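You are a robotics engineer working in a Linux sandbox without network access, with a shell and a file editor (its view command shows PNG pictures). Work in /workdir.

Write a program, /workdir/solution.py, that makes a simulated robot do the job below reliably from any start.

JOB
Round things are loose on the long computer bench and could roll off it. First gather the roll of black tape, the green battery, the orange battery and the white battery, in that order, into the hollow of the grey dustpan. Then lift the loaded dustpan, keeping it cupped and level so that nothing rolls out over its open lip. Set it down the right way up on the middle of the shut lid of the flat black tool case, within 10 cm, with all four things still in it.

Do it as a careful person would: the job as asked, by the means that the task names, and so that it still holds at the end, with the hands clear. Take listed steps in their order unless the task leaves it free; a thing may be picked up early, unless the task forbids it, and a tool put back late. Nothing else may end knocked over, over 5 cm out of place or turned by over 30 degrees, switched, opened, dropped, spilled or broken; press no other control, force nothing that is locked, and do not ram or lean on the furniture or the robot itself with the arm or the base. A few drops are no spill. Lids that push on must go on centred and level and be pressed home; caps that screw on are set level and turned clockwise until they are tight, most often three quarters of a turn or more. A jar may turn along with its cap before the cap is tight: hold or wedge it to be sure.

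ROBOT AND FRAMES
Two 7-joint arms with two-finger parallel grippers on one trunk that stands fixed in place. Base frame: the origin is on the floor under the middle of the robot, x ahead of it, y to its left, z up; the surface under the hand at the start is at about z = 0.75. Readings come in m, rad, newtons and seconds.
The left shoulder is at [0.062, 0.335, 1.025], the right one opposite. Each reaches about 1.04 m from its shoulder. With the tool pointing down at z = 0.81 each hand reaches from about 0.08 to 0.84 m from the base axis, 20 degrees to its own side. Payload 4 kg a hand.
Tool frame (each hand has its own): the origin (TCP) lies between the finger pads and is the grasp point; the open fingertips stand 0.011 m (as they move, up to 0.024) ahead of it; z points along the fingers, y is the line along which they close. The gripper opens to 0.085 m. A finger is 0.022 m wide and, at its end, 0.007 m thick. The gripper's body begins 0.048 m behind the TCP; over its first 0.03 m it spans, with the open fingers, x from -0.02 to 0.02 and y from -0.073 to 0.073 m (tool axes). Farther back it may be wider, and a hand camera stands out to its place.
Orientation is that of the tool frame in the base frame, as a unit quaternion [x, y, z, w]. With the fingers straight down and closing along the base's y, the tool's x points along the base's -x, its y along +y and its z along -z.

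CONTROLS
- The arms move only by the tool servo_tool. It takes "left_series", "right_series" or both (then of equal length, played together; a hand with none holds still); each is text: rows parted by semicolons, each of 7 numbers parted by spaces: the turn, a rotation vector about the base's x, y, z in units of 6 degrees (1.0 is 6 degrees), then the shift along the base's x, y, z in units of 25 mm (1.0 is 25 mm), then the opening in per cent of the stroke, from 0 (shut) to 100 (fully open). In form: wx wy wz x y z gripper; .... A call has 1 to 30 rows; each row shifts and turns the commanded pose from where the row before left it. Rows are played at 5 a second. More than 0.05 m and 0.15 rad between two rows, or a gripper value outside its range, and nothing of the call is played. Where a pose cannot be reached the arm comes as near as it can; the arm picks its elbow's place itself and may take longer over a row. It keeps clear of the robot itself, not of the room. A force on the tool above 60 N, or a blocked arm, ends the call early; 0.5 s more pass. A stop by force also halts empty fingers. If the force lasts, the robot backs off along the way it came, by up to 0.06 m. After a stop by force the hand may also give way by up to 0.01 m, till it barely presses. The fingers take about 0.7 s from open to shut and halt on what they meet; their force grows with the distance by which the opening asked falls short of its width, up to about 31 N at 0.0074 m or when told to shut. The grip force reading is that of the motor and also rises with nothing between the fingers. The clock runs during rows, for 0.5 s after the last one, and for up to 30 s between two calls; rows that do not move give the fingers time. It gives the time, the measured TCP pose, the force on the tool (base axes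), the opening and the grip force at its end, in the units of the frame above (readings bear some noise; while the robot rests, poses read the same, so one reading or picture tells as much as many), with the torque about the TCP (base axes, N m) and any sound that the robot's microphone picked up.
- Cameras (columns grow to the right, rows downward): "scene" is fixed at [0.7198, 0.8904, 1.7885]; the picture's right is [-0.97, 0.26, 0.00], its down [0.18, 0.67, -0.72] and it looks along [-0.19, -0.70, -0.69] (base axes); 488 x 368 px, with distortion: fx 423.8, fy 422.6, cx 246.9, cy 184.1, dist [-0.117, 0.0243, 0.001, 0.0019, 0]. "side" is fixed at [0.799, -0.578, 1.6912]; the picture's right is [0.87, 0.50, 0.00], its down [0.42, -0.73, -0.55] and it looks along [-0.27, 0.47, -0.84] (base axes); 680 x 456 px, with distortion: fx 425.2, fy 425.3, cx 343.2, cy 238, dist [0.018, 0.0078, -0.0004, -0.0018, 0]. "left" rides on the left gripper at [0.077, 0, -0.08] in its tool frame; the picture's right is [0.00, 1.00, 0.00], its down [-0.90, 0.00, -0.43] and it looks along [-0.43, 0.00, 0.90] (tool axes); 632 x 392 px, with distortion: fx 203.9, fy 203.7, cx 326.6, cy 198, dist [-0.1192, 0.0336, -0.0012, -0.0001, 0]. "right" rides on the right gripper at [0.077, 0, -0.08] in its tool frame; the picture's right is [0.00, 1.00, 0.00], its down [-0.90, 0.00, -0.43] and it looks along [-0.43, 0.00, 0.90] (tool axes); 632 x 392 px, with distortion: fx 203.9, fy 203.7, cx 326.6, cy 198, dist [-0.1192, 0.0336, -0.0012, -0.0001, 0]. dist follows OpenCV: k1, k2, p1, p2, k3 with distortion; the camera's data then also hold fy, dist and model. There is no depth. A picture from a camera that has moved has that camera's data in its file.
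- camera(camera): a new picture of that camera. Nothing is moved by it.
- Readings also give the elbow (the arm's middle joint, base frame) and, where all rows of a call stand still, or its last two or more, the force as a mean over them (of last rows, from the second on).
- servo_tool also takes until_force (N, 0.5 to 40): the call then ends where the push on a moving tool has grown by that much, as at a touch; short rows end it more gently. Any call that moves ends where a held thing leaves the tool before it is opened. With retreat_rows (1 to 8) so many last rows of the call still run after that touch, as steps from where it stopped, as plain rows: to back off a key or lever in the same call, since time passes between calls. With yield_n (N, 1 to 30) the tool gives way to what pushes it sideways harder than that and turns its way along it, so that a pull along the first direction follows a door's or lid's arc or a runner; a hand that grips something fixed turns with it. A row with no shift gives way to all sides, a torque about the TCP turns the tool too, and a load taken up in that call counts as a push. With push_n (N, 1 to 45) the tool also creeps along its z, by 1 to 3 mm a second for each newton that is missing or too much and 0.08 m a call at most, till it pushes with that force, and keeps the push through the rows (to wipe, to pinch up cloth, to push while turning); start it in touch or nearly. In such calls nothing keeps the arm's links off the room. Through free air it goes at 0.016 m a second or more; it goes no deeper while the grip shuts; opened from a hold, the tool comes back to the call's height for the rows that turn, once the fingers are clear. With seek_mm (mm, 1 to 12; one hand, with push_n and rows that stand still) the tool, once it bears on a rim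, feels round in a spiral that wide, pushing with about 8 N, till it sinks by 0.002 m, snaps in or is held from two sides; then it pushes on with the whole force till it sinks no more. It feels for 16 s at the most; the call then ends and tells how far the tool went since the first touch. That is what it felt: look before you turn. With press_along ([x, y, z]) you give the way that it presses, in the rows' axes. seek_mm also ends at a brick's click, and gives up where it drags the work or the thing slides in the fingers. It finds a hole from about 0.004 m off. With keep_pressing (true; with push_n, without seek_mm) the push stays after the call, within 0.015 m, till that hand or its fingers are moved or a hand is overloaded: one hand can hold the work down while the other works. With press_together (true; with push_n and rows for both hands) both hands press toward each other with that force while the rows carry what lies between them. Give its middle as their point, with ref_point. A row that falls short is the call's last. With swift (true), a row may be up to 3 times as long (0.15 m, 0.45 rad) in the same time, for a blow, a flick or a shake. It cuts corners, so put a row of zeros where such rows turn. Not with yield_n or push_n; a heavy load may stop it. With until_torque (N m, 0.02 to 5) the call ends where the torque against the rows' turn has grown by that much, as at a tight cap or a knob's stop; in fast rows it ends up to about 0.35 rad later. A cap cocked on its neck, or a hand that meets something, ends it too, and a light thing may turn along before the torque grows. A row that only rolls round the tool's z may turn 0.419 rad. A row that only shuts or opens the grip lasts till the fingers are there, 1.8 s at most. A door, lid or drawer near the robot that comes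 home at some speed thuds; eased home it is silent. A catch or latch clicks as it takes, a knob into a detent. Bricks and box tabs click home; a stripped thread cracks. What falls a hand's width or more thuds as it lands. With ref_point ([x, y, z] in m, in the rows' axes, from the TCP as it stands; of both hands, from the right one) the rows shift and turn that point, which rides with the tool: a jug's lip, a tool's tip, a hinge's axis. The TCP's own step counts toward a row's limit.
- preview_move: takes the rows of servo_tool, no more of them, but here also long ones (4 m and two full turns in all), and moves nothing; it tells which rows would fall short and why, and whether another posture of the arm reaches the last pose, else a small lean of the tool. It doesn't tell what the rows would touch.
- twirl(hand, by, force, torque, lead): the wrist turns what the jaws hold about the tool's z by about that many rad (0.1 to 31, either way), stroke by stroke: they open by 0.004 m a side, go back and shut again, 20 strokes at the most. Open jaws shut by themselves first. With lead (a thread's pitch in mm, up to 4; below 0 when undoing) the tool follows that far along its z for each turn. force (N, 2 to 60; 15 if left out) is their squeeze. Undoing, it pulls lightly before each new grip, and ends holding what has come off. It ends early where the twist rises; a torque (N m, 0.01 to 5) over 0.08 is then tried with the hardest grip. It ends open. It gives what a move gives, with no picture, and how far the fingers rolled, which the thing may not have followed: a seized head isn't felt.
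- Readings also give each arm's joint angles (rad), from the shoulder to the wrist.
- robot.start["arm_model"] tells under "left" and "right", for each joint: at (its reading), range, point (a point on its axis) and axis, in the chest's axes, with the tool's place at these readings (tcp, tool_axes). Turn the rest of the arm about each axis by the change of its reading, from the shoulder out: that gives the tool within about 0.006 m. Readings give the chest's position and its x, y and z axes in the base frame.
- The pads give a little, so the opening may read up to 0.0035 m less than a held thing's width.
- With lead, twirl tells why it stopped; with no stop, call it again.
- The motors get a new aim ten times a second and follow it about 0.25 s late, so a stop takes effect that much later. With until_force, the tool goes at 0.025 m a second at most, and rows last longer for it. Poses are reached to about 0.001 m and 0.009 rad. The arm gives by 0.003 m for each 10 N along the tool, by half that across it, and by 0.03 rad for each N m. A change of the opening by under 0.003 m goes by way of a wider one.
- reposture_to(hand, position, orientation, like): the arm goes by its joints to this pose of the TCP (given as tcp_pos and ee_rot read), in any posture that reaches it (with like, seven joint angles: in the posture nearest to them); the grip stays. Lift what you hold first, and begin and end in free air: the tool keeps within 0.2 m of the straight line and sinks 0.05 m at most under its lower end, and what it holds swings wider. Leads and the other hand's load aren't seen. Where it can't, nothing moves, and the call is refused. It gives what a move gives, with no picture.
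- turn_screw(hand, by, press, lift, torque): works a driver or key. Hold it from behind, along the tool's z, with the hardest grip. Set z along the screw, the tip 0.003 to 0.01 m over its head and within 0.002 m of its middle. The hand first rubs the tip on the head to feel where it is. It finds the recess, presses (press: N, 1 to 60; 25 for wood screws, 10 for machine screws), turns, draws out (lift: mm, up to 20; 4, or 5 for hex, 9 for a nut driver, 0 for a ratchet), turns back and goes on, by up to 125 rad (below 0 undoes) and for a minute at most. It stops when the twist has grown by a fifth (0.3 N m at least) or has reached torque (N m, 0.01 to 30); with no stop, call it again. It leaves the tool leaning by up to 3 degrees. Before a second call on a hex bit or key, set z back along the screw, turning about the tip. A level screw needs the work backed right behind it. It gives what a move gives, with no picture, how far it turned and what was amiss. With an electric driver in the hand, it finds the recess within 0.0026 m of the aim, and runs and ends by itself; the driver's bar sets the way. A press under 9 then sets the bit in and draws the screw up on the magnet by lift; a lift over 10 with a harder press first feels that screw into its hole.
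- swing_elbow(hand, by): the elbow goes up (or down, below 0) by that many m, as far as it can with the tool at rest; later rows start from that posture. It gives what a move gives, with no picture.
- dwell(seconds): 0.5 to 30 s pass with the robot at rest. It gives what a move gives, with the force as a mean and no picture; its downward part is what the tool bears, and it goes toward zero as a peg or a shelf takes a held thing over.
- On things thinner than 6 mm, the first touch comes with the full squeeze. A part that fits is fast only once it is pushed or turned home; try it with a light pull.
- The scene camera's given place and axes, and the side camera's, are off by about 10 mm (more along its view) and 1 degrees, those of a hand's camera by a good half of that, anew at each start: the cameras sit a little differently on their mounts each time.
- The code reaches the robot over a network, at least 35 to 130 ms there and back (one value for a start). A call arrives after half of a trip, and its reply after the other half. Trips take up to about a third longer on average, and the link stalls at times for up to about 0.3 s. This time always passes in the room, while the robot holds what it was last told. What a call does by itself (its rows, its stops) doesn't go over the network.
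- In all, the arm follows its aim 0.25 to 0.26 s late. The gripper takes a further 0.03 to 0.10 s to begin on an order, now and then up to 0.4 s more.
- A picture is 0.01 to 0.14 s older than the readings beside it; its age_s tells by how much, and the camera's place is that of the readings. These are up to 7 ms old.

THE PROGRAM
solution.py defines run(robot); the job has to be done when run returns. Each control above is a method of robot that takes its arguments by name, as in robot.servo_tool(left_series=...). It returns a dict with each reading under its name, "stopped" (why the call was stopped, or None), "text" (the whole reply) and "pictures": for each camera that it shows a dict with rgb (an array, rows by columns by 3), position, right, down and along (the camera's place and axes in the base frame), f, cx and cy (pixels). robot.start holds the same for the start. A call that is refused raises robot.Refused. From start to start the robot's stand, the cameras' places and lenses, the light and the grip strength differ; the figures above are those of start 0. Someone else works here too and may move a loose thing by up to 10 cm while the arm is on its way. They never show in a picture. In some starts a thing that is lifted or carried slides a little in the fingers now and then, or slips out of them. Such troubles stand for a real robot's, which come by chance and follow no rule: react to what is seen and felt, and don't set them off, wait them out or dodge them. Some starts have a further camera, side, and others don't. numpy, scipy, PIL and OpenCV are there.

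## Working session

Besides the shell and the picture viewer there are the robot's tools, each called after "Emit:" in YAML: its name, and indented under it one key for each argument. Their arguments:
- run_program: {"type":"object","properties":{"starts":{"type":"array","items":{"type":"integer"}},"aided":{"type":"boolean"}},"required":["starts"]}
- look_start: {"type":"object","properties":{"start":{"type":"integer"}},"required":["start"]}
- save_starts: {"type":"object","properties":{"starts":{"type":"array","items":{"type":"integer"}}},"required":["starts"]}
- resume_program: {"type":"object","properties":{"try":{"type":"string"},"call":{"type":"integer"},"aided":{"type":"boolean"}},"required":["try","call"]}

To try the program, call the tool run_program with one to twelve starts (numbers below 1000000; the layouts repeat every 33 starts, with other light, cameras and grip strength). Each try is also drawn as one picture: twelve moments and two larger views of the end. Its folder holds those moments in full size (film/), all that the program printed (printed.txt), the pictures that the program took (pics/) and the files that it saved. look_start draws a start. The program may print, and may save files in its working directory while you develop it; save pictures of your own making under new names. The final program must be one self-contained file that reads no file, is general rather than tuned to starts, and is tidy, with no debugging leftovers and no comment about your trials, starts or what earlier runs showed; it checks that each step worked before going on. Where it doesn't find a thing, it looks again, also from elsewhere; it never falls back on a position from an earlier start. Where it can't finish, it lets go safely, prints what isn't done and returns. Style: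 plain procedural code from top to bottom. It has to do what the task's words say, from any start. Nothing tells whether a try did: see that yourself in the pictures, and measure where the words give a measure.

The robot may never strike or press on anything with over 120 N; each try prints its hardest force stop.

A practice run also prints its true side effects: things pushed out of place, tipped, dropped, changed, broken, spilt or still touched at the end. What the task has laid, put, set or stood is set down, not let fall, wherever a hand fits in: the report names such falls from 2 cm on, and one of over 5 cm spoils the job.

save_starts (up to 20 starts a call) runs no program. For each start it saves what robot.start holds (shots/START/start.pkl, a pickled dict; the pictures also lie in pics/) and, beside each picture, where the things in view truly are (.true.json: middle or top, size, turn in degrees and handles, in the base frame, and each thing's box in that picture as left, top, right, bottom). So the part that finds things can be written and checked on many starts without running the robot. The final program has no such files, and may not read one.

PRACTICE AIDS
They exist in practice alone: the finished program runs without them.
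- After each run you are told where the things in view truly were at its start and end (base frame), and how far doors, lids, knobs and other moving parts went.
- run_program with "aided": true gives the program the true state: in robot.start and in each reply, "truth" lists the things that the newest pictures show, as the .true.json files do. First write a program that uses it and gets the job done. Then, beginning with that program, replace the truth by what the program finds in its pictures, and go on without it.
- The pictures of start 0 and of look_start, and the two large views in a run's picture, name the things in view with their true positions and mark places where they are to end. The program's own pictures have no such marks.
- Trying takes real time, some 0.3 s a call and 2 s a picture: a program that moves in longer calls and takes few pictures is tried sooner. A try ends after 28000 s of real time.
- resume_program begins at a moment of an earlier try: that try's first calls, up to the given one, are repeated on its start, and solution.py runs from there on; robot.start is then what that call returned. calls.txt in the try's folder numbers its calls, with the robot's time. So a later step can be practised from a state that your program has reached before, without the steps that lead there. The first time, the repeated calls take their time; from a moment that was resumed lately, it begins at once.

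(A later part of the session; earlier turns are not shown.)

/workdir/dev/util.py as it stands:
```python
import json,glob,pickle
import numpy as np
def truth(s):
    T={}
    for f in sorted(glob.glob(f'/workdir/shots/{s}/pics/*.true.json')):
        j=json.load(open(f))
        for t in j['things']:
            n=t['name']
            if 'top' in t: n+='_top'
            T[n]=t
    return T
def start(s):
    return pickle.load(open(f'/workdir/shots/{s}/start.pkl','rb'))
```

View /workdir/dev/a.png

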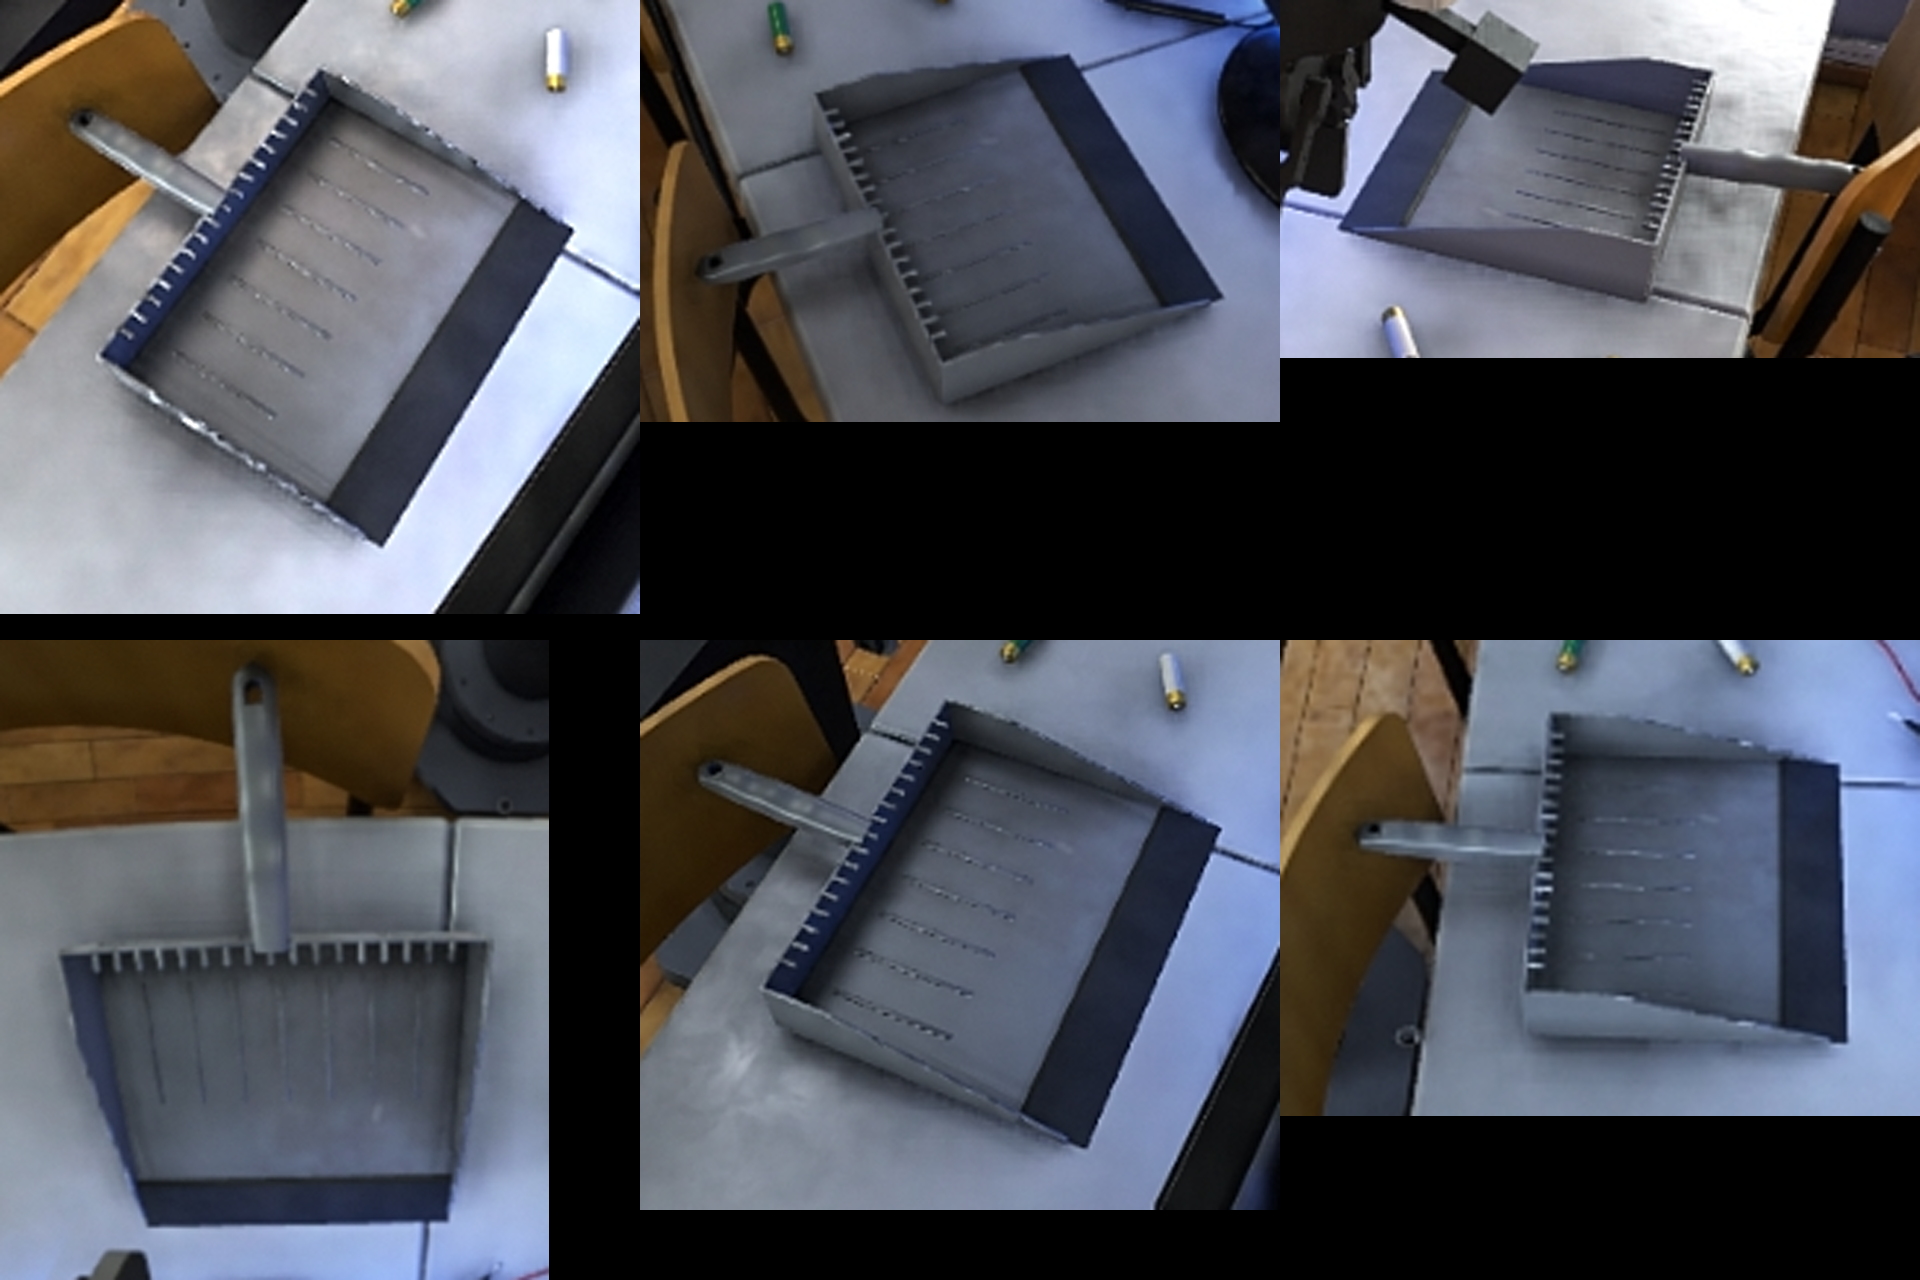

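```bash
cd /workdir; cat >> dev/util.py <<'E'
import cv2
def Kd(p):
    return np.array([[p['f'],0,p['cx']],[0,p['fy'],p['cy']],[0,0,1.]]),np.array(p['dist'],float)
def Rc(p): return np.array([p['right'],p['down'],p['along']],float).T
def proj(p,X):
    X=np.atleast_2d(X).astype(float); c=(X-np.array(p['position']))@Rc(p); K,d=Kd(p)
    return cv2.projectPoints(c,np.zeros(3),np.zeros(3),K,d)[0][:,0]
def ray(p,uv):
    K,d=Kd(p); n=cv2.undistortPointsIter(np.array(uv,float).reshape(-1,1,2),K,d,None,None,(3,50,1e-9))[:,0]
    return np.c_[n,np.ones(len(n))]@Rc(p).T
def onz(p,uv,z):
    r=ray(p,uv); o=np.array(p['position']); return o+r*((z-o[2])/r[:,2])[:,None]
def tri(obs):
    A=np.zeros((3,3));b=np.zeros(3)
    for p,uv in obs:
        r=ray(p,[uv])[0]; r/=np.linalg.norm(r); M=np.eye(3)-np.outer(r,r); A+=M; b+=M@np.array(p['position'])
    return np.linalg.solve(A,b)
def ortho(p,z,x0,x1,y0,y1,res=0.001):
    xs=np.arange(x1,x0,-res); ys=np.arange(y1,y0,-res)
    X,Y=np.meshgrid(xs,ys,indexing='ij'); P=np.stack([X,Y,np.full_like(X,z)],-1).reshape(-1,3)
    c=(P-np.array(p['position']))@Rc(p); x=c[:,0]/c[:,2]; y=c[:,1]/c[:,2]; k1,k2,p1,p2,k3=p['dist']; r2=x*x+y*y
    g=1+k1*r2+k2*r2**2+k3*r2**3
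    u=p['f']*(x*g+2*p1*x*y+p2*(r2+2*x*x))+p['cx']; v=p['fy']*(y*g+p1*(r2+2*y*y)+2*p2*x*y)+p['cy']
    u[c[:,2]<=0]=-9
    return cv2.remap(p['rgb'],u.reshape(X.shape).astype(np.float32),v.reshape(X.shape).astype(np.float32),cv2.INTER_CUBIC)
E
cat > /tmp/t.py <<'E'
import sys; sys.path.insert(0,'/workdir/dev')
from util import *
np.set_printoptions(precision=1,suppress=True,linewidth=200)
for s in range(20):
    d=start(s); out=[]
    for cam in ['left','right']:
        j=json.load(open(f'shots/{s}/pics/000_{cam}.true.json'))
        e=[]
        for t in j['things']:
            if t['name'] in('green cell','orange cell','white cell','insulating tape'):
                l,tp,r,b=t['box']; e.append((onz(d['pictures'][cam],[[(l+r)/2,(tp+b)/2]],t['centre'][2])[0]-t['centre'])[:2]*1000)
        out.append(np.mean(e,0))
    print(s,out, [ (k,d['pictures']['right'][k]) for k in('f','cx','cy')])
ims=[]
for s in [0,1,2,3,8,9]:
    ims.append(cv2.resize(start(s)['pictures']['right']['rgb'][220:392,100:560,::-1],None,fx=2,fy=2))
cv2.imwrite('dev/a.png',np.vstack([np.hstack(ims[i:i+2]) for i in (0,2,4)]))
a=[ortho(start(0)['pictures']['side'],0.75,0.1,1.0,-0.7,0.7,0.001)]
cv2.imwrite('dev/b.png',a[0][:,:,::-1])
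E
python3 /tmp/t.py
```

```text
0 [array([5.1, 5.1]), array([-6.4,  4.7])] [('f', 203.9), ('cx', 326.6), ('cy', 198.0)]
1 [array([-0.1, -2. ]), array([-1.8, 10.8])] [('f', 203.9), ('cx', 326.6), ('cy', 198.0)]
2 [array([6.8, 5.9]), array([-4.8,  7.6])] [('f', 203.9), ('cx', 326.6), ('cy', 198.0)]
3 [array([ 5.4, 10. ]), array([ 3.5, -1. ])] [('f', 203.9), ('cx', 326.6), ('cy', 198.0)]
4 [array([-9.5, 11. ]), array([1.1, 4.9])] [('f', 203.9), ('cx', 326.6), ('cy', 198.0)]
5 [array([-9.4, -7.7]), array([-8.6,  0.5])] [('f', 203.9), ('cx', 326.6), ('cy', 198.0)]
6 [array([-4.5,  9. ]), array([3.7, 4.5])] [('f', 203.9), ('cx', 326.6), ('cy', 198.0)]
7 [array([-3.9, -4.5]), array([4.4, 3.3])] [('f', 203.9), ('cx', 326.6), ('cy', 198.0)]
8 [array([-0.7,  3. ]), array([-7.6,  4.9])] [('f', 203.9), ('cx', 326.6), ('cy', 198.0)]
9 [array([ 7.8, -3.3]), array([ 4.4, -9.9])] [('f', 203.9), ('cx', 326.6), ('cy', 198.0)]
10 [array([ 1.8, -6.5]), array([-5. ,  3.1])] [('f', 203.9), ('cx', 326.6), ('cy', 198.0)]
11 [array([9.1, 6.7]), array([-4.5,  6.6])] [('f', 203.9), ('cx', 326.6), ('cy', 198.0)]
12 [array([-3.1,  3.1]), array([-1.5, -0.7])] [('f', 203.9), ('cx', 326.6), ('cy', 198.0)]
13 [array([4.2, 2.3]), array([-2.4,  1.9])] [('f', 203.9), ('cx', 326.6), ('cy', 198.0)]
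14 [array([ 2.2, -5.6]), array([-3.1,  0.6])] [('f', 203.9), ('cx', 326.6), ('cy', 198.0)]
15 [array([ 1.1, -4. ]), array([-0.7,  2.5])] [('f', 203.9), ('cx', 326.6), ('cy', 198.0)]
16 [array([ 7.1, -1.1]), array([ 0.8, -7.6])] [('f', 203.9), ('cx', 326.6), ('cy', 198.0)]
17 [array([13.6, -3.4]), array([  0.3, -10. ])] [('f', 203.9), ('cx', 326.6), ('cy', 198.0)]
18 [array([-7.8, -3.8]), array([-2.1, -1.2])] [('f', 203.9), ('cx', 326.6), ('cy', 198.0)]
19 [array([ 2.2, -4.3]), array([1.8, 4.6])] [('f', 203.9), ('cx', 326.6), ('cy', 198.0)]
```

View /workdir/dev/b.png

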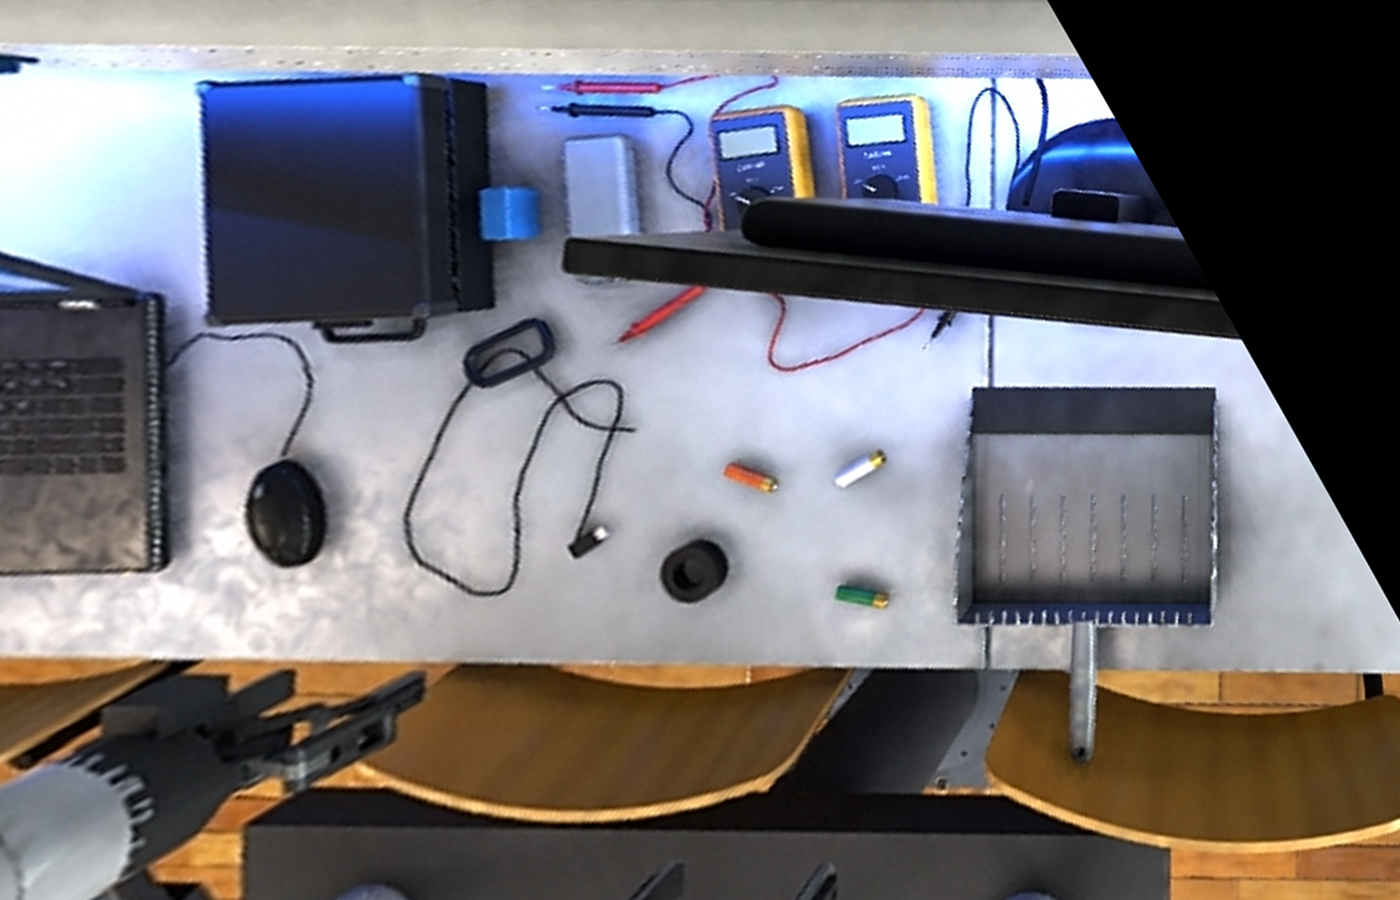

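```bash
cd /workdir; cat > dev/lib0.py <<'E'
import numpy as np, cv2, pickle
from scipy.spatial.transform import Rotation as Rot
np.set_printoptions(precision=4,suppress=True,linewidth=200)
DOWN=Rot.from_quat([0,1,0,0])
class S: pass
def init(robot):
    S.robot=robot; S.last=robot.start; S.grip={'left':100,'right':100}; S.n=0; S.log=[]
def pose(h): return np.array(S.last[h+'_tcp_pos']),Rot.from_quat(S.last[h+'_ee_rot'])
def down(yaw=0,pitch=0,roll=0):
    return Rot.from_euler('z',yaw,degrees=True)*Rot.from_euler('x',roll,degrees=True)*Rot.from_euler('y',-pitch,degrees=True)*DOWN
def rows_to(h,p,R,speed=0.2,turn=0.6,grip=None,smooth=True):
    p0,R0=pose(h); d=np.array(p)-p0; w=(R*R0.inv()).as_rotvec() if R is not None else np.zeros(3)
    k=1.5 if smooth else 1
    n=int(max(1,np.ceil(k*np.linalg.norm(d)/speed*5),np.ceil(k*np.linalg.norm(w)/turn*5)))
    t=np.linspace(0,1,n+1); s=np.diff(t*t*(3-2*t)) if smooth else np.diff(t)
    g=S.grip[h] if grip is None else grip
    return [list(w*a/np.radians(6))+list(d*a/0.025)+[g] for a in s]
def text(rows): return '; '.join(' '.join('%.4f'%v for v in r) for r in rows)
def play(h,rows,**kw):
    for i in range(0,len(rows),30):
        S.last=S.robot.servo_tool(**{h+'_series':text(rows[i:i+30])},**kw)
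        if S.last['stopped']: print('STOPPED',S.last['stopped']); break
    S.grip[h]=rows[-1][6]
    return S.last
def move(h,p,R=None,speed=0.2,turn=0.6,grip=None,smooth=True,**kw):
    r=play(h,rows_to(h,p,R,speed,turn,grip,smooth),**kw)
    e=pose(h)[0]-p
    print('move',h,np.array(p),'err',e,'rot',0 if R is None else round(np.degrees((pose(h)[1]*R.inv()).magnitude()),2),'F',r[h+'_force'],'M',r[h+'_moment'],'w',r[h+'_grip_width'],'t',r['clock'],list(r.get('pictures',{})))
    return r
def grip(h,g,n=1):
    r=play(h,[[0]*6+[g]]*n); print('grip',r[h+'_grip_width'],r[h+'_grasp_force'],r[h+'_force'],r[h+'_moment']); return r
def snap(c,tag=''):
    r=S.robot.camera(camera=c); p=r['pictures'][c]
    S.log.append(dict(tag=tag,cam=c,pic=p,state={k:v for k,v in S.last.items() if k not in('pictures','arm_model')},truth=r.get('truth')))
    pickle.dump(S.log,open('log.pkl','wb'))
    return p
def dwell(h,t=1.0):
    S.last=r=S.robot.dwell(seconds=t); print('dwell',r[h+'_force'],r[h+'_moment'],r[h+'_grip_width'],r[h+'_grasp_force']); return r
def tr(name,key='centre'):
    T=S.robot.start['truth']
    if isinstance(T,dict): T=T.get('things',T)
    return [t for t in T if t['name']==name and key in t][0]
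E
cat > dev/e1.py <<'E'
def run(robot):
    init(robot)
    print(str(robot.start['truth'])[:500])
    hp=np.array(tr('dustpan')['handles'][0]); y=hp[1]
    h='right'
    r=move(h,[0.45,y,1.0],down()); print(r['text']); print(list(r))
    snap(h,'over')
    r=robot.camera(camera='side'); print(list(r),r['text'])
    move(h,[0.40,y,0.90],down()); snap(h,'near')
    move(h,[0.40,y+0.03,0.90],down(60)); snap(h,'near60')
    move(h,[0.36,y,0.88],down()); snap(h,'pre')
    dwell(h)
    move(h,[0.36,y,0.797],down(),until_force=5)
    snap(h,'at')
    grip(h,0); dwell(h); snap(h,'gripped')
    move(h,[0.36,y,0.817],down(),speed=0.03); dwell(h,2); snap(h,'up2'); snap('side','up2')
    move(h,[0.36,y,0.857],down(),speed=0.05); dwell(h,2); snap(h,'up6'); snap('side','up6')
    move(h,[0.36,y,0.797],down(),speed=0.05,until_force=4); dwell(h,1)
    grip(h,100)
    move(h,[0.36,y,0.95],down())
E
cat dev/lib0.py dev/e1.py > solution.py
```

```text
(no output)
```

Emit:
run_program:
  starts: [0]
  aided: true

```text
start 0: the program ran to its end; ended at 37 s after 27 calls; force stops 0; side effects: none; picture: runs/002_start0/film.png
truly, at the start (base frame, m): insulating tape middle [0.43, 0.0, 0.759], turned -90.0 degrees; dustpan top [0.48, -0.39, 0.755], turned 0.0 degrees; green cell middle [0.406, -0.165, 0.757], turned -10.0 degrees; orange cell middle [0.521, -0.054, 0.757], turned -20.0 degrees; white cell middle [0.533, -0.162, 0.757], turned 30.0 degrees; dustpan middle [0.442, -0.391, 0.782], turned 0.0 degrees; tool case lid middle [0.792, 0.315, 0.811], turned to -0.0 degrees (shut 0.0, open 100.0); cable plug middle [0.456, 0.108, 0.754], turned -55.0 degrees; thin data cable middle [0.531, 0.178, 0.752]; strap buckle middle [0.642, 0.188, 0.757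], turned -66.0 degrees; red meter probe middle [0.679, 0.044, 0.757], turned 125.0 degrees; red test lead middle [0.678, -0.127, 0.757]; mouse middle [0.482, 0.401, 0.768], turned -78.0 degrees; power bank middle [0.786, 0.094, 0.762], turned -85.0 degrees; monitor middle [0.781, -0.402, 0.942], turned -95.0 degrees; blue card reader middle [0.78, 0.178, 0.77], turned -87.0 degrees
truly, at the end (base frame, m): insulating tape middle [0.43, 0.0, 0.759], turned -90.0 degrees; dustpan top [0.478, -0.391, 0.755], turned 0.0 degrees; green cell middle [0.406, -0.165, 0.757], turned -10.0 degrees; orange cell middle [0.521, -0.054, 0.757], turned -20.0 degrees; white cell middle [0.533, -0.162, 0.757], turned 30.0 degrees; dustpan middle [0.44, -0.392, 0.782], turned 0.0 degrees; tool case lid middle [0.792, 0.315, 0.811], turned to -0.0 degrees (shut 0.0, open 100.0); cable plug middle [0.456, 0.108, 0.754], turned -55.0 degrees; thin data cable middle [0.531, 0.178, 0.752]; strap buckle middle [0.642, 0.188, 0.757], turned -66.0 degrees; red meter probe middle [0.679, 0.044, 0.757], turned 125.0 degrees; monitor middle [0.781, -0.402, 0.942], turned -95.0 degrees; red test lead middle [0.678, -0.127, 0.757]; black meter probe middle [0.695, -0.254, 0.757], turned 145.0 degrees; mouse middle [0.482, 0.401, 0.768], turned -78.0 degrees; power bank middle [0.786, 0.094, 0.762], turned -85.0 degrees
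truly, parts that move: tool case lid turns from 0 (shut) to 100 (open) degrees: -0 at the start, -0 to -0 on the way, -0 at the end
, 0.9989]
right_ee_rot: [0.0, 1.0, 0.002, 0.0]
right_force: [0.8, -0.4, 0.3]
right_moment: [-0.03, -0.01, -0.01]
right_grip_width: 0.0852
right_grasp_force: 0.1
right_joint angles: [-1.007, 0.597, -1.34, 1.691, 0.593, 1.342, 2.702]
right_elbow: [0.1757, -0.5333, 1.3754]
right joints allow a turn about the tool's z of: [6.283, -0.873]
chest position: [0.0001, -0.0001, 1.0247]
chest axes: [[1.0, 0.0, 0.0], [0.0, 1.0, 0.0], [0.0, 0.0, 1.0]]
['stopped', 'text', 'clock', 'left_tcp_pos', 'left_ee_rot', 'left_force', 'left_moment', 'left_grip_width', 'left_grasp_force', 'left_joint angles', 'left_elbow', 'right_tcp_pos', 'right_ee_rot', 'right_force', 'right_moment', 'right_grip_width', 'right_grasp_force', 'right_joint angles', 'right_elbow', "right joints allow a turn about the tool's z of", 'chest position', 'chest axes', 'truth', 'pictures']
['stopped', 'text', 'taken', 'truth', 'pictures'] taken
move right [ 0.4   -0.392  0.9  ] err [-0.0006  0.0024  0.0016] rot 0.0 F [0.3, 0.0, 0.9] M [0.02, -0.03, -0.02] w 0.0852 t 3.9 []
move right [ 0.4   -0.362  0.9  ] err [ 0.001   0.0001 -0.0006] rot 0.25 F [-0.3, 0.5, -0.2] M [-0.03, 0.0, 0.02] w 0.0852 t 7.4 []
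move right [ 0.36  -0.392  0.88 ] err [-0.0011 -0.001  -0.0005] rot 0.56 F [0.4, 0.8, -0.4] M [0.02, 0.03, 0.02] w 0.0852 t 10.9 []
dwell [-0.3, -0.4, 0.5] [0.0, 0.02, 0.0] 0.0852 0.1
move right [ 0.36  -0.392  0.797] err [ 0.001  -0.0016  0.0017] rot 0.2 F [0.0, -0.4, 0.1] M [0.0, 0.03, 0.02] w 0.0852 t 16.5 []
grip 0.022 30.8 [0.2, 1.1, 0.7] [0.05, 0.04, 0.08]
dwell [0.1, -0.6, 1.1] [0.12, 0.03, 0.01] 0.022 30.8
move right [ 0.36  -0.392  0.817] err [-0.0006 -0.0005 -0.0018] rot 0.46 F [0.8, 0.4, -2.6] M [0.0, 0.3, 0.04] w 0.022 t 21.2 []
dwell [-0.2, -1.2, -3.0] [0.0, 0.32, 0.03] 0.022 30.8
move right [ 0.36  -0.392  0.857] err [ 0.0013  0.0032 -0.0002] rot 0.51 F [0.0, -0.5, -2.8] M [0.03, 0.28, -0.03] w 0.022 t 25.9 []
dwell [-1.3, 0.0, -3.1] [-0.05, 0.3, 0.05] 0.022 31.0
STOPPED stopped in row 9 (right hand): the force on the tool changed by as much as was asked; the commanded pose now lies on the row's line, as far along as the tool got
move right [ 0.36  -0.392  0.797] err [-0.0017  0.0002  0.0036] rot 0.36 F [2.3, -1.3, -2.8] M [0.0, 0.29, 0.09] w 0.0217 t 32.2 []
dwell [3.0, -1.0, -2.8] [-0.04, 0.26, 0.1] 0.0217 31.5
grip 0.0848 0.0 [-0.2, -0.5, 0.6] [0.02, 0.03, 0.01]
move right [ 0.36  -0.392  0.95 ] err [ 0.002  -0.0027 -0.0013] rot 0.36 F [0.2, 0.2, -0.5] M [0.0, -0.01, 0.01] w 0.0848 t 36.9 []
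```

```bash
cd /workdir; ls
```

```text
dev
pics
runs
shots
solution.py
start0
```

```bash
cd /workdir; ls -R runs/002_start0 | head -70; cat runs/002_start0/calls.txt | cut -c1-150 | head -8; head -c 1500 runs/002_start0/printed.txt
```

```text
runs/002_start0:
calls.txt
film
film.png
log.pkl
pics
printed.txt
solution.py

runs/002_start0/film:
00_0s.png
01_7s.png
02_7s.png
03_13s.png
04_13s.png
05_18s.png
06_18s.png
07_24s.png
08_24s.png
09_32s.png
10_32s.png
11_37s.png

runs/002_start0/pics:
000_left.json
000_left.png
000_right.json
000_right.png
000_scene.json
000_scene.png
000_side.json
000_side.png
002_right.json
002_right.png
003_side.json
003_side.png
005_right.json
005_right.png
008_right.json
008_right.png
010_right.json
010_right.png
014_right.json
014_right.png
018_right.json
018_right.png
022_right.json
022_right.png
023_side.json
023_side.png
026_right.json
026_right.png
027_side.json
027_side.png
1 2.2 s servo_tool
2 2.3 s camera
3 2.3 s camera
4 3.9 s servo_tool
5 4.0 s camera
6 7.4 s servo_tool
7 7.5 s camera
8 10.9 s servo_tool
[{'name': 'insulating tape', 'centre': [0.43, 0.0, 0.759], 'size': [0.056, 0.056, 0.019], 'yaw': -90.0, 'tilt': 0, 'foot_top_z': [0.75, 0.769]}, {'name': 'dustpan', 'top': [0.48, -0.39, 0.755], 'size': [0.143, 0.202], 'yaw': 0.0}, {'name': 'green cell', 'centre': [0.406, -0.165, 0.757], 'size': [0.014, 0.014, 0.05], 'yaw': -10.0, 'tilt': 90, 'foot_top_z': [0.748, 0.766]}, {'name': 'orange cell', 'centre': [0.521, -0.054, 0.757], 'size': [0.014, 0.014, 0.05], 'yaw': -20.0, 'tilt': 90, 'foot_top_z
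move right [ 0.45  -0.392  1.   ] err [-0.0001 -0.0018 -0.0011] rot 0.23 F [0.8, -0.4, 0.3] M [-0.03, -0.01, -0.01] w 0.0852 t 2.2 []
clock: 2.2
left_tcp_pos: [0.4542, 0.0721, 1.0372]
left_ee_rot: [0.0, 1.0, 0.0, 0.0]
left_force: [0.0, 0.0, 0.1]
left_moment: [-0.02, -0.04, -0.04]
left_grip_width: 0.0854
left_grasp_force: 0.2
left_joint angles: [0.393, 0.419, -0.286, 1.375, 0.117, 1.365, 2.463]
left_elbow: [0.22, 0.2678, 1.4116]
right_tcp_pos: [0.4499, -0.3938, 0.9989]
right_ee_rot: [0.0, 1.0, 0.002, 0.0]
right_force: [0.8, -0.4, 0.3]
right_moment: [-0.03, -0.01, -0.01]
right_grip_width: 0.0852
right_grasp_force: 0.1
right_joint angles: [-1.007, 0.597, -1.34, 1.691, 0.593, 1.342, 2.702]
right_elbow: [0.1757, -0.5333, 1.3754]
right joints allow a turn about the tool's z of: [6.283, -0.873]
chest position: [0.0001, -0.0001, 1.0247]
chest axes: [[1.0, 0.0, 0.0], [0.0, 1.0, 0.0], [0.0, 0.0, 1.0]]
['stopped', 'text', 'clock', 'left_tcp_pos', 'left_ee_rot', 'left_force', 'left_moment', 'left
```

View /workdir/runs/002_start0/film.png

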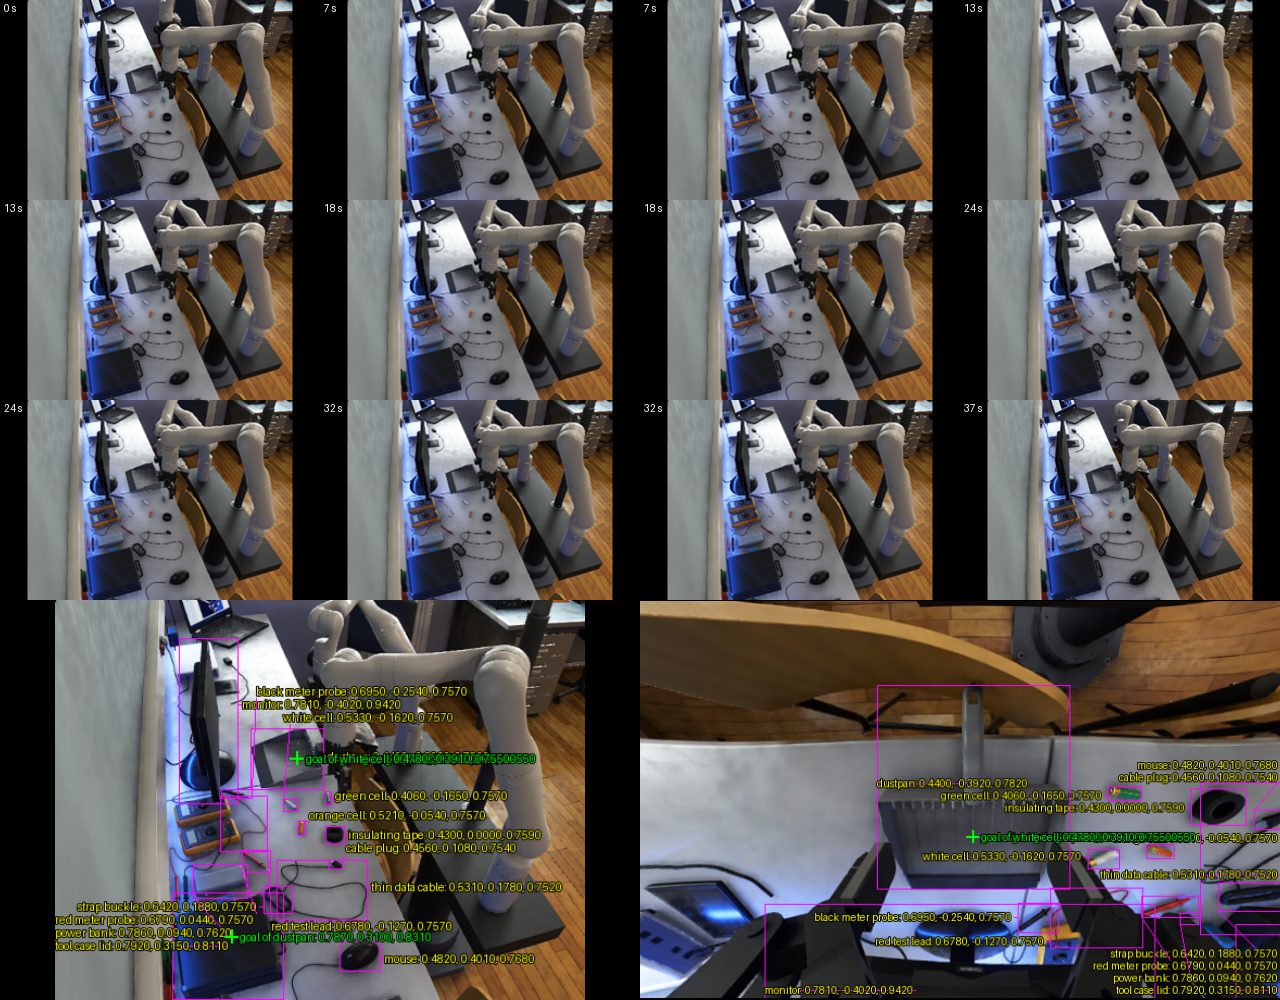

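```bash
cd /workdir; cat > dev/mont.py <<'E'
import sys,pickle,cv2,numpy as np
def mont(ims,cols,out,size=None):
    if size is None: size=(ims[0].shape[1],ims[0].shape[0])
    ims=[cv2.resize(i,size) for i in ims]
    while len(ims)%cols: ims.append(np.zeros_like(ims[0]))
    cv2.imwrite(out,np.vstack([np.hstack(ims[i:i+cols]) for i in range(0,len(ims),cols)]))
if __name__=='__main__':
    L=pickle.load(open(sys.argv[1]+'/log.pkl','rb')); ims=[]
    for i,l in enumerate(L):
        im=l['pic']['rgb'][:,:,::-1].copy(); cv2.putText(im,f"{i} {l['cam']} {l['tag']}",(5,20),0,0.6,(0,255,0),2); ims.append(im)
        for t in l.get('truth') or []:
            if t['name']=='dustpan' and 'centre' in t: print(i,l['tag'],t['centre'],t['tilt'],t['yaw'],t['foot_top_z'],t['handles'])
    if len(sys.argv)>2: ims=[ims[int(a)] for a in sys.argv[2:]]
    mont(ims,3,'/workdir/dev/a.png',(632,392))
E
python3 dev/mont.py runs/002_start0 0 1 2 3 4 5 6 8 9
```

```text
0 over [0.442, -0.391, 0.782] 0 0.0 [0.75, 0.814] [[0.323, -0.392, 0.799]]
1 near [0.442, -0.391, 0.782] 0 0.0 [0.75, 0.814] [[0.323, -0.392, 0.799]]
2 near60 [0.442, -0.391, 0.782] 0 0.0 [0.75, 0.814] [[0.323, -0.392, 0.799]]
3 pre [0.442, -0.391, 0.782] 0 0.0 [0.75, 0.814] [[0.323, -0.392, 0.799]]
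4 at [0.442, -0.391, 0.782] 0 0.0 [0.75, 0.814] [[0.323, -0.392, 0.799]]
5 gripped [0.442, -0.393, 0.782] 0 0.0 [0.75, 0.814] [[0.323, -0.394, 0.799]]
6 up2 [0.44, -0.392, 0.798] 0 0.0 [0.765, 0.831] [[0.322, -0.392, 0.815]]
7 up2 [0.44, -0.392, 0.798] 0 0.0 [0.765, 0.831] [[0.322, -0.392, 0.815]]
8 up6 [0.442, -0.389, 0.84] 1 0.0 [0.806, 0.874] [[0.323, -0.389, 0.857]]
9 up6 [0.442, -0.389, 0.84] 1 0.0 [0.806, 0.874] [[0.323, -0.389, 0.857]]
```

View /workdir/dev/a.png

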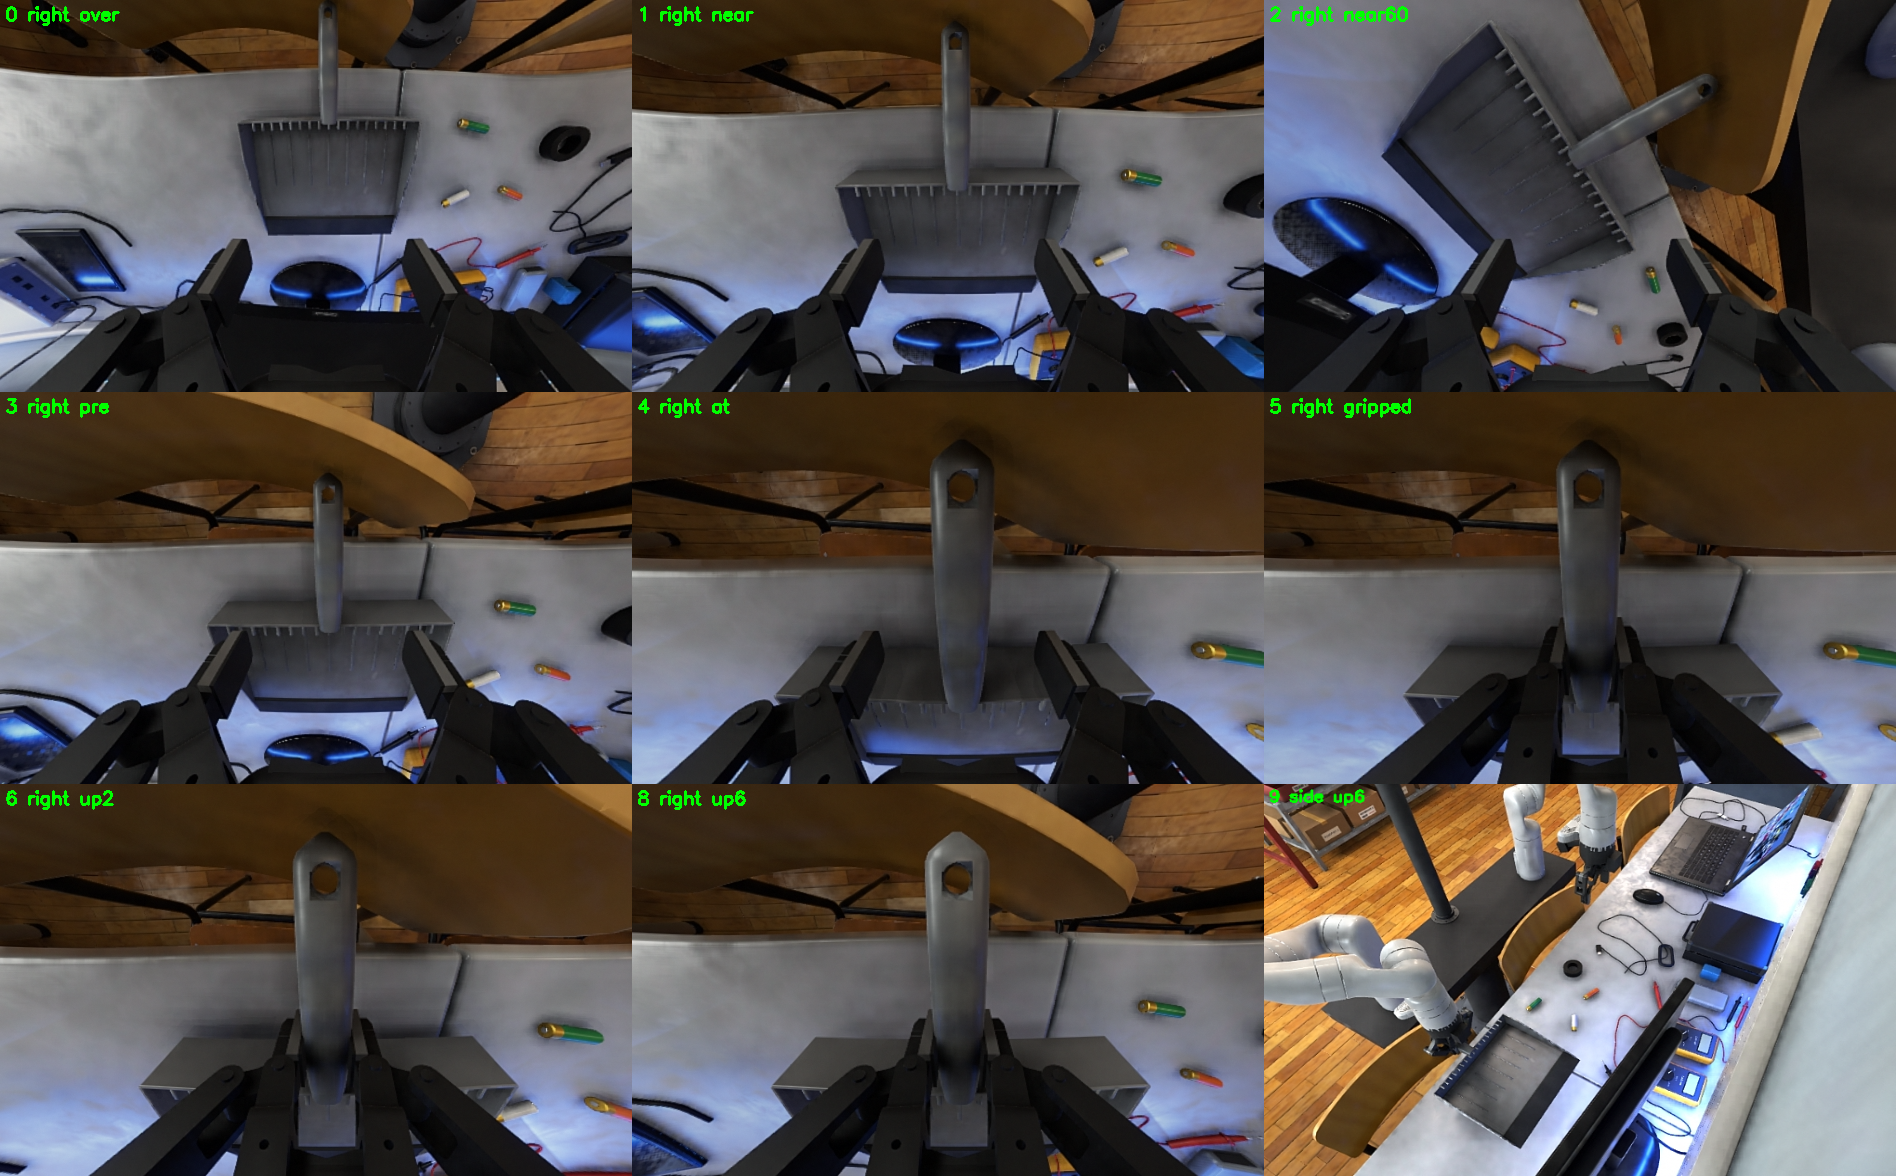

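```bash
cd /workdir; cat > dev/cal.py <<'E'
import sys; sys.path.insert(0,'/workdir/dev')
from util import *
from scipy.spatial.transform import Rotation as Rot
from scipy.optimize import least_squares
import itertools,time
def feats(p):
    g=cv2.cvtColor(p['rgb'],cv2.COLOR_RGB2GRAY)
    m=np.zeros_like(g); m[:int(p['cy']+30)]=255
    k,d=cv2.SIFT_create(contrastThreshold=0.015,enable_precise_upscale=True).detectAndCompute(g,m)
    K,D=Kd(p); n=cv2.undistortPointsIter(np.array([a.pt for a in k]).reshape(-1,1,2),K,D,None,None,(3,50,1e-9))[:,0]
    n=np.c_[n,np.ones(len(n))]
    return n/np.linalg.norm(n,axis=1)[:,None],np.sqrt(d/d.sum(1)[:,None])
def corrected(p,m):
    q=dict(p); R=Rc(p); q['position']=np.array(p['position'])+R@m[3:]; R=R@Rot.from_rotvec(m[:3]).as_matrix()
    q['right'],q['down'],q['along']=R.T; return q
def calibrate(pics,verbose=True):
    F=[feats(p) for p in pics]; pairs=[]
    for i,j in itertools.combinations(range(len(pics)),2):
        ms=[a for a,b in cv2.BFMatcher().knnMatch(F[i][1],F[j][1],k=2) if a.distance<0.8*b.distance]
        if ms: pairs.append((i,j,F[i][0][[a.queryIdx for a in ms]],F[j][0][[a.trainIdx for a in ms]]))
    def res(m):
        Q=[corrected(p,m) for p in pics]; out=[]
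        for i,j,a,b in pairs:
            A=a@Rc(Q[i]).T; B=b@Rc(Q[j]).T; t=Q[j]['position']-Q[i]['position']
            na=np.cross(t,A); nb=np.cross(t,B)
            out.append((na*B).sum(1)/np.sqrt((na**2).sum(1)+(nb**2).sum(1))*pics[0]['f'])
        return np.concatenate(out)
    m=np.zeros(6); sig=np.array([.01]*3+[.005]*3)
    keep=np.abs(res(m))<15
    for sc in (3,1,0.4):
        r=least_squares(lambda m:np.r_[res(m)[keep],0.3*m/sig],m,loss='cauchy',f_scale=sc,x_scale=sig); m=r.x
    e=res(m); J=r.jac; cov=np.linalg.inv(J.T@J)*0.3**2
    if verbose: print('matches',len(e),'inl',(abs(e)<0.7).sum(),'med',np.median(abs(e[abs(e)<1.5])),'rot deg',np.degrees(m[:3]).round(2),'t mm',(m[3:]*1000).round(1),'sd',(np.sqrt(np.diag(cov))*[57,57,57,1e3,1e3,1e3]).round(2))
    return m
if __name__=='__main__':
    L=pickle.load(open('/workdir/runs/002_start0/log.pkl','rb'))
    pics=[start(0)['pictures']['right']]+[l['pic'] for l in L[:4]]
    t=time.time(); m=calibrate(pics); print(time.time()-t)
    Q=[corrected(p,m) for p in pics]
    pickle.dump(Q,open('/workdir/dev/Q.pkl','wb'))
    ims=[]
    for q in Q[1:]:
        im=cv2.resize(q['rgb'][:,:,::-1],None,fx=3,fy=3,interpolation=cv2.INTER_CUBIC)
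        for n in ['green cell','orange cell','white cell','insulating tape']:
            u=proj(q,truth(0)[n]['centre'])[0]; cv2.circle(im,tuple(((u+.5)*3-.5).round().astype(int)),3,(255,0,255),-1)
        ims.append(im)
    cv2.imwrite('/workdir/dev/a.png',ims[1]); cv2.imwrite('/workdir/dev/b.png',ims[2])
E
python3 dev/cal.py
```

```text
matches 418 inl 135 med 0.259578917842973 rot deg [-0.74 -0.34  0.27] t mm [0.6 0.8 2. ] sd [0.13 0.14 0.16 0.5  2.41 5.02]
0.3047046661376953
```

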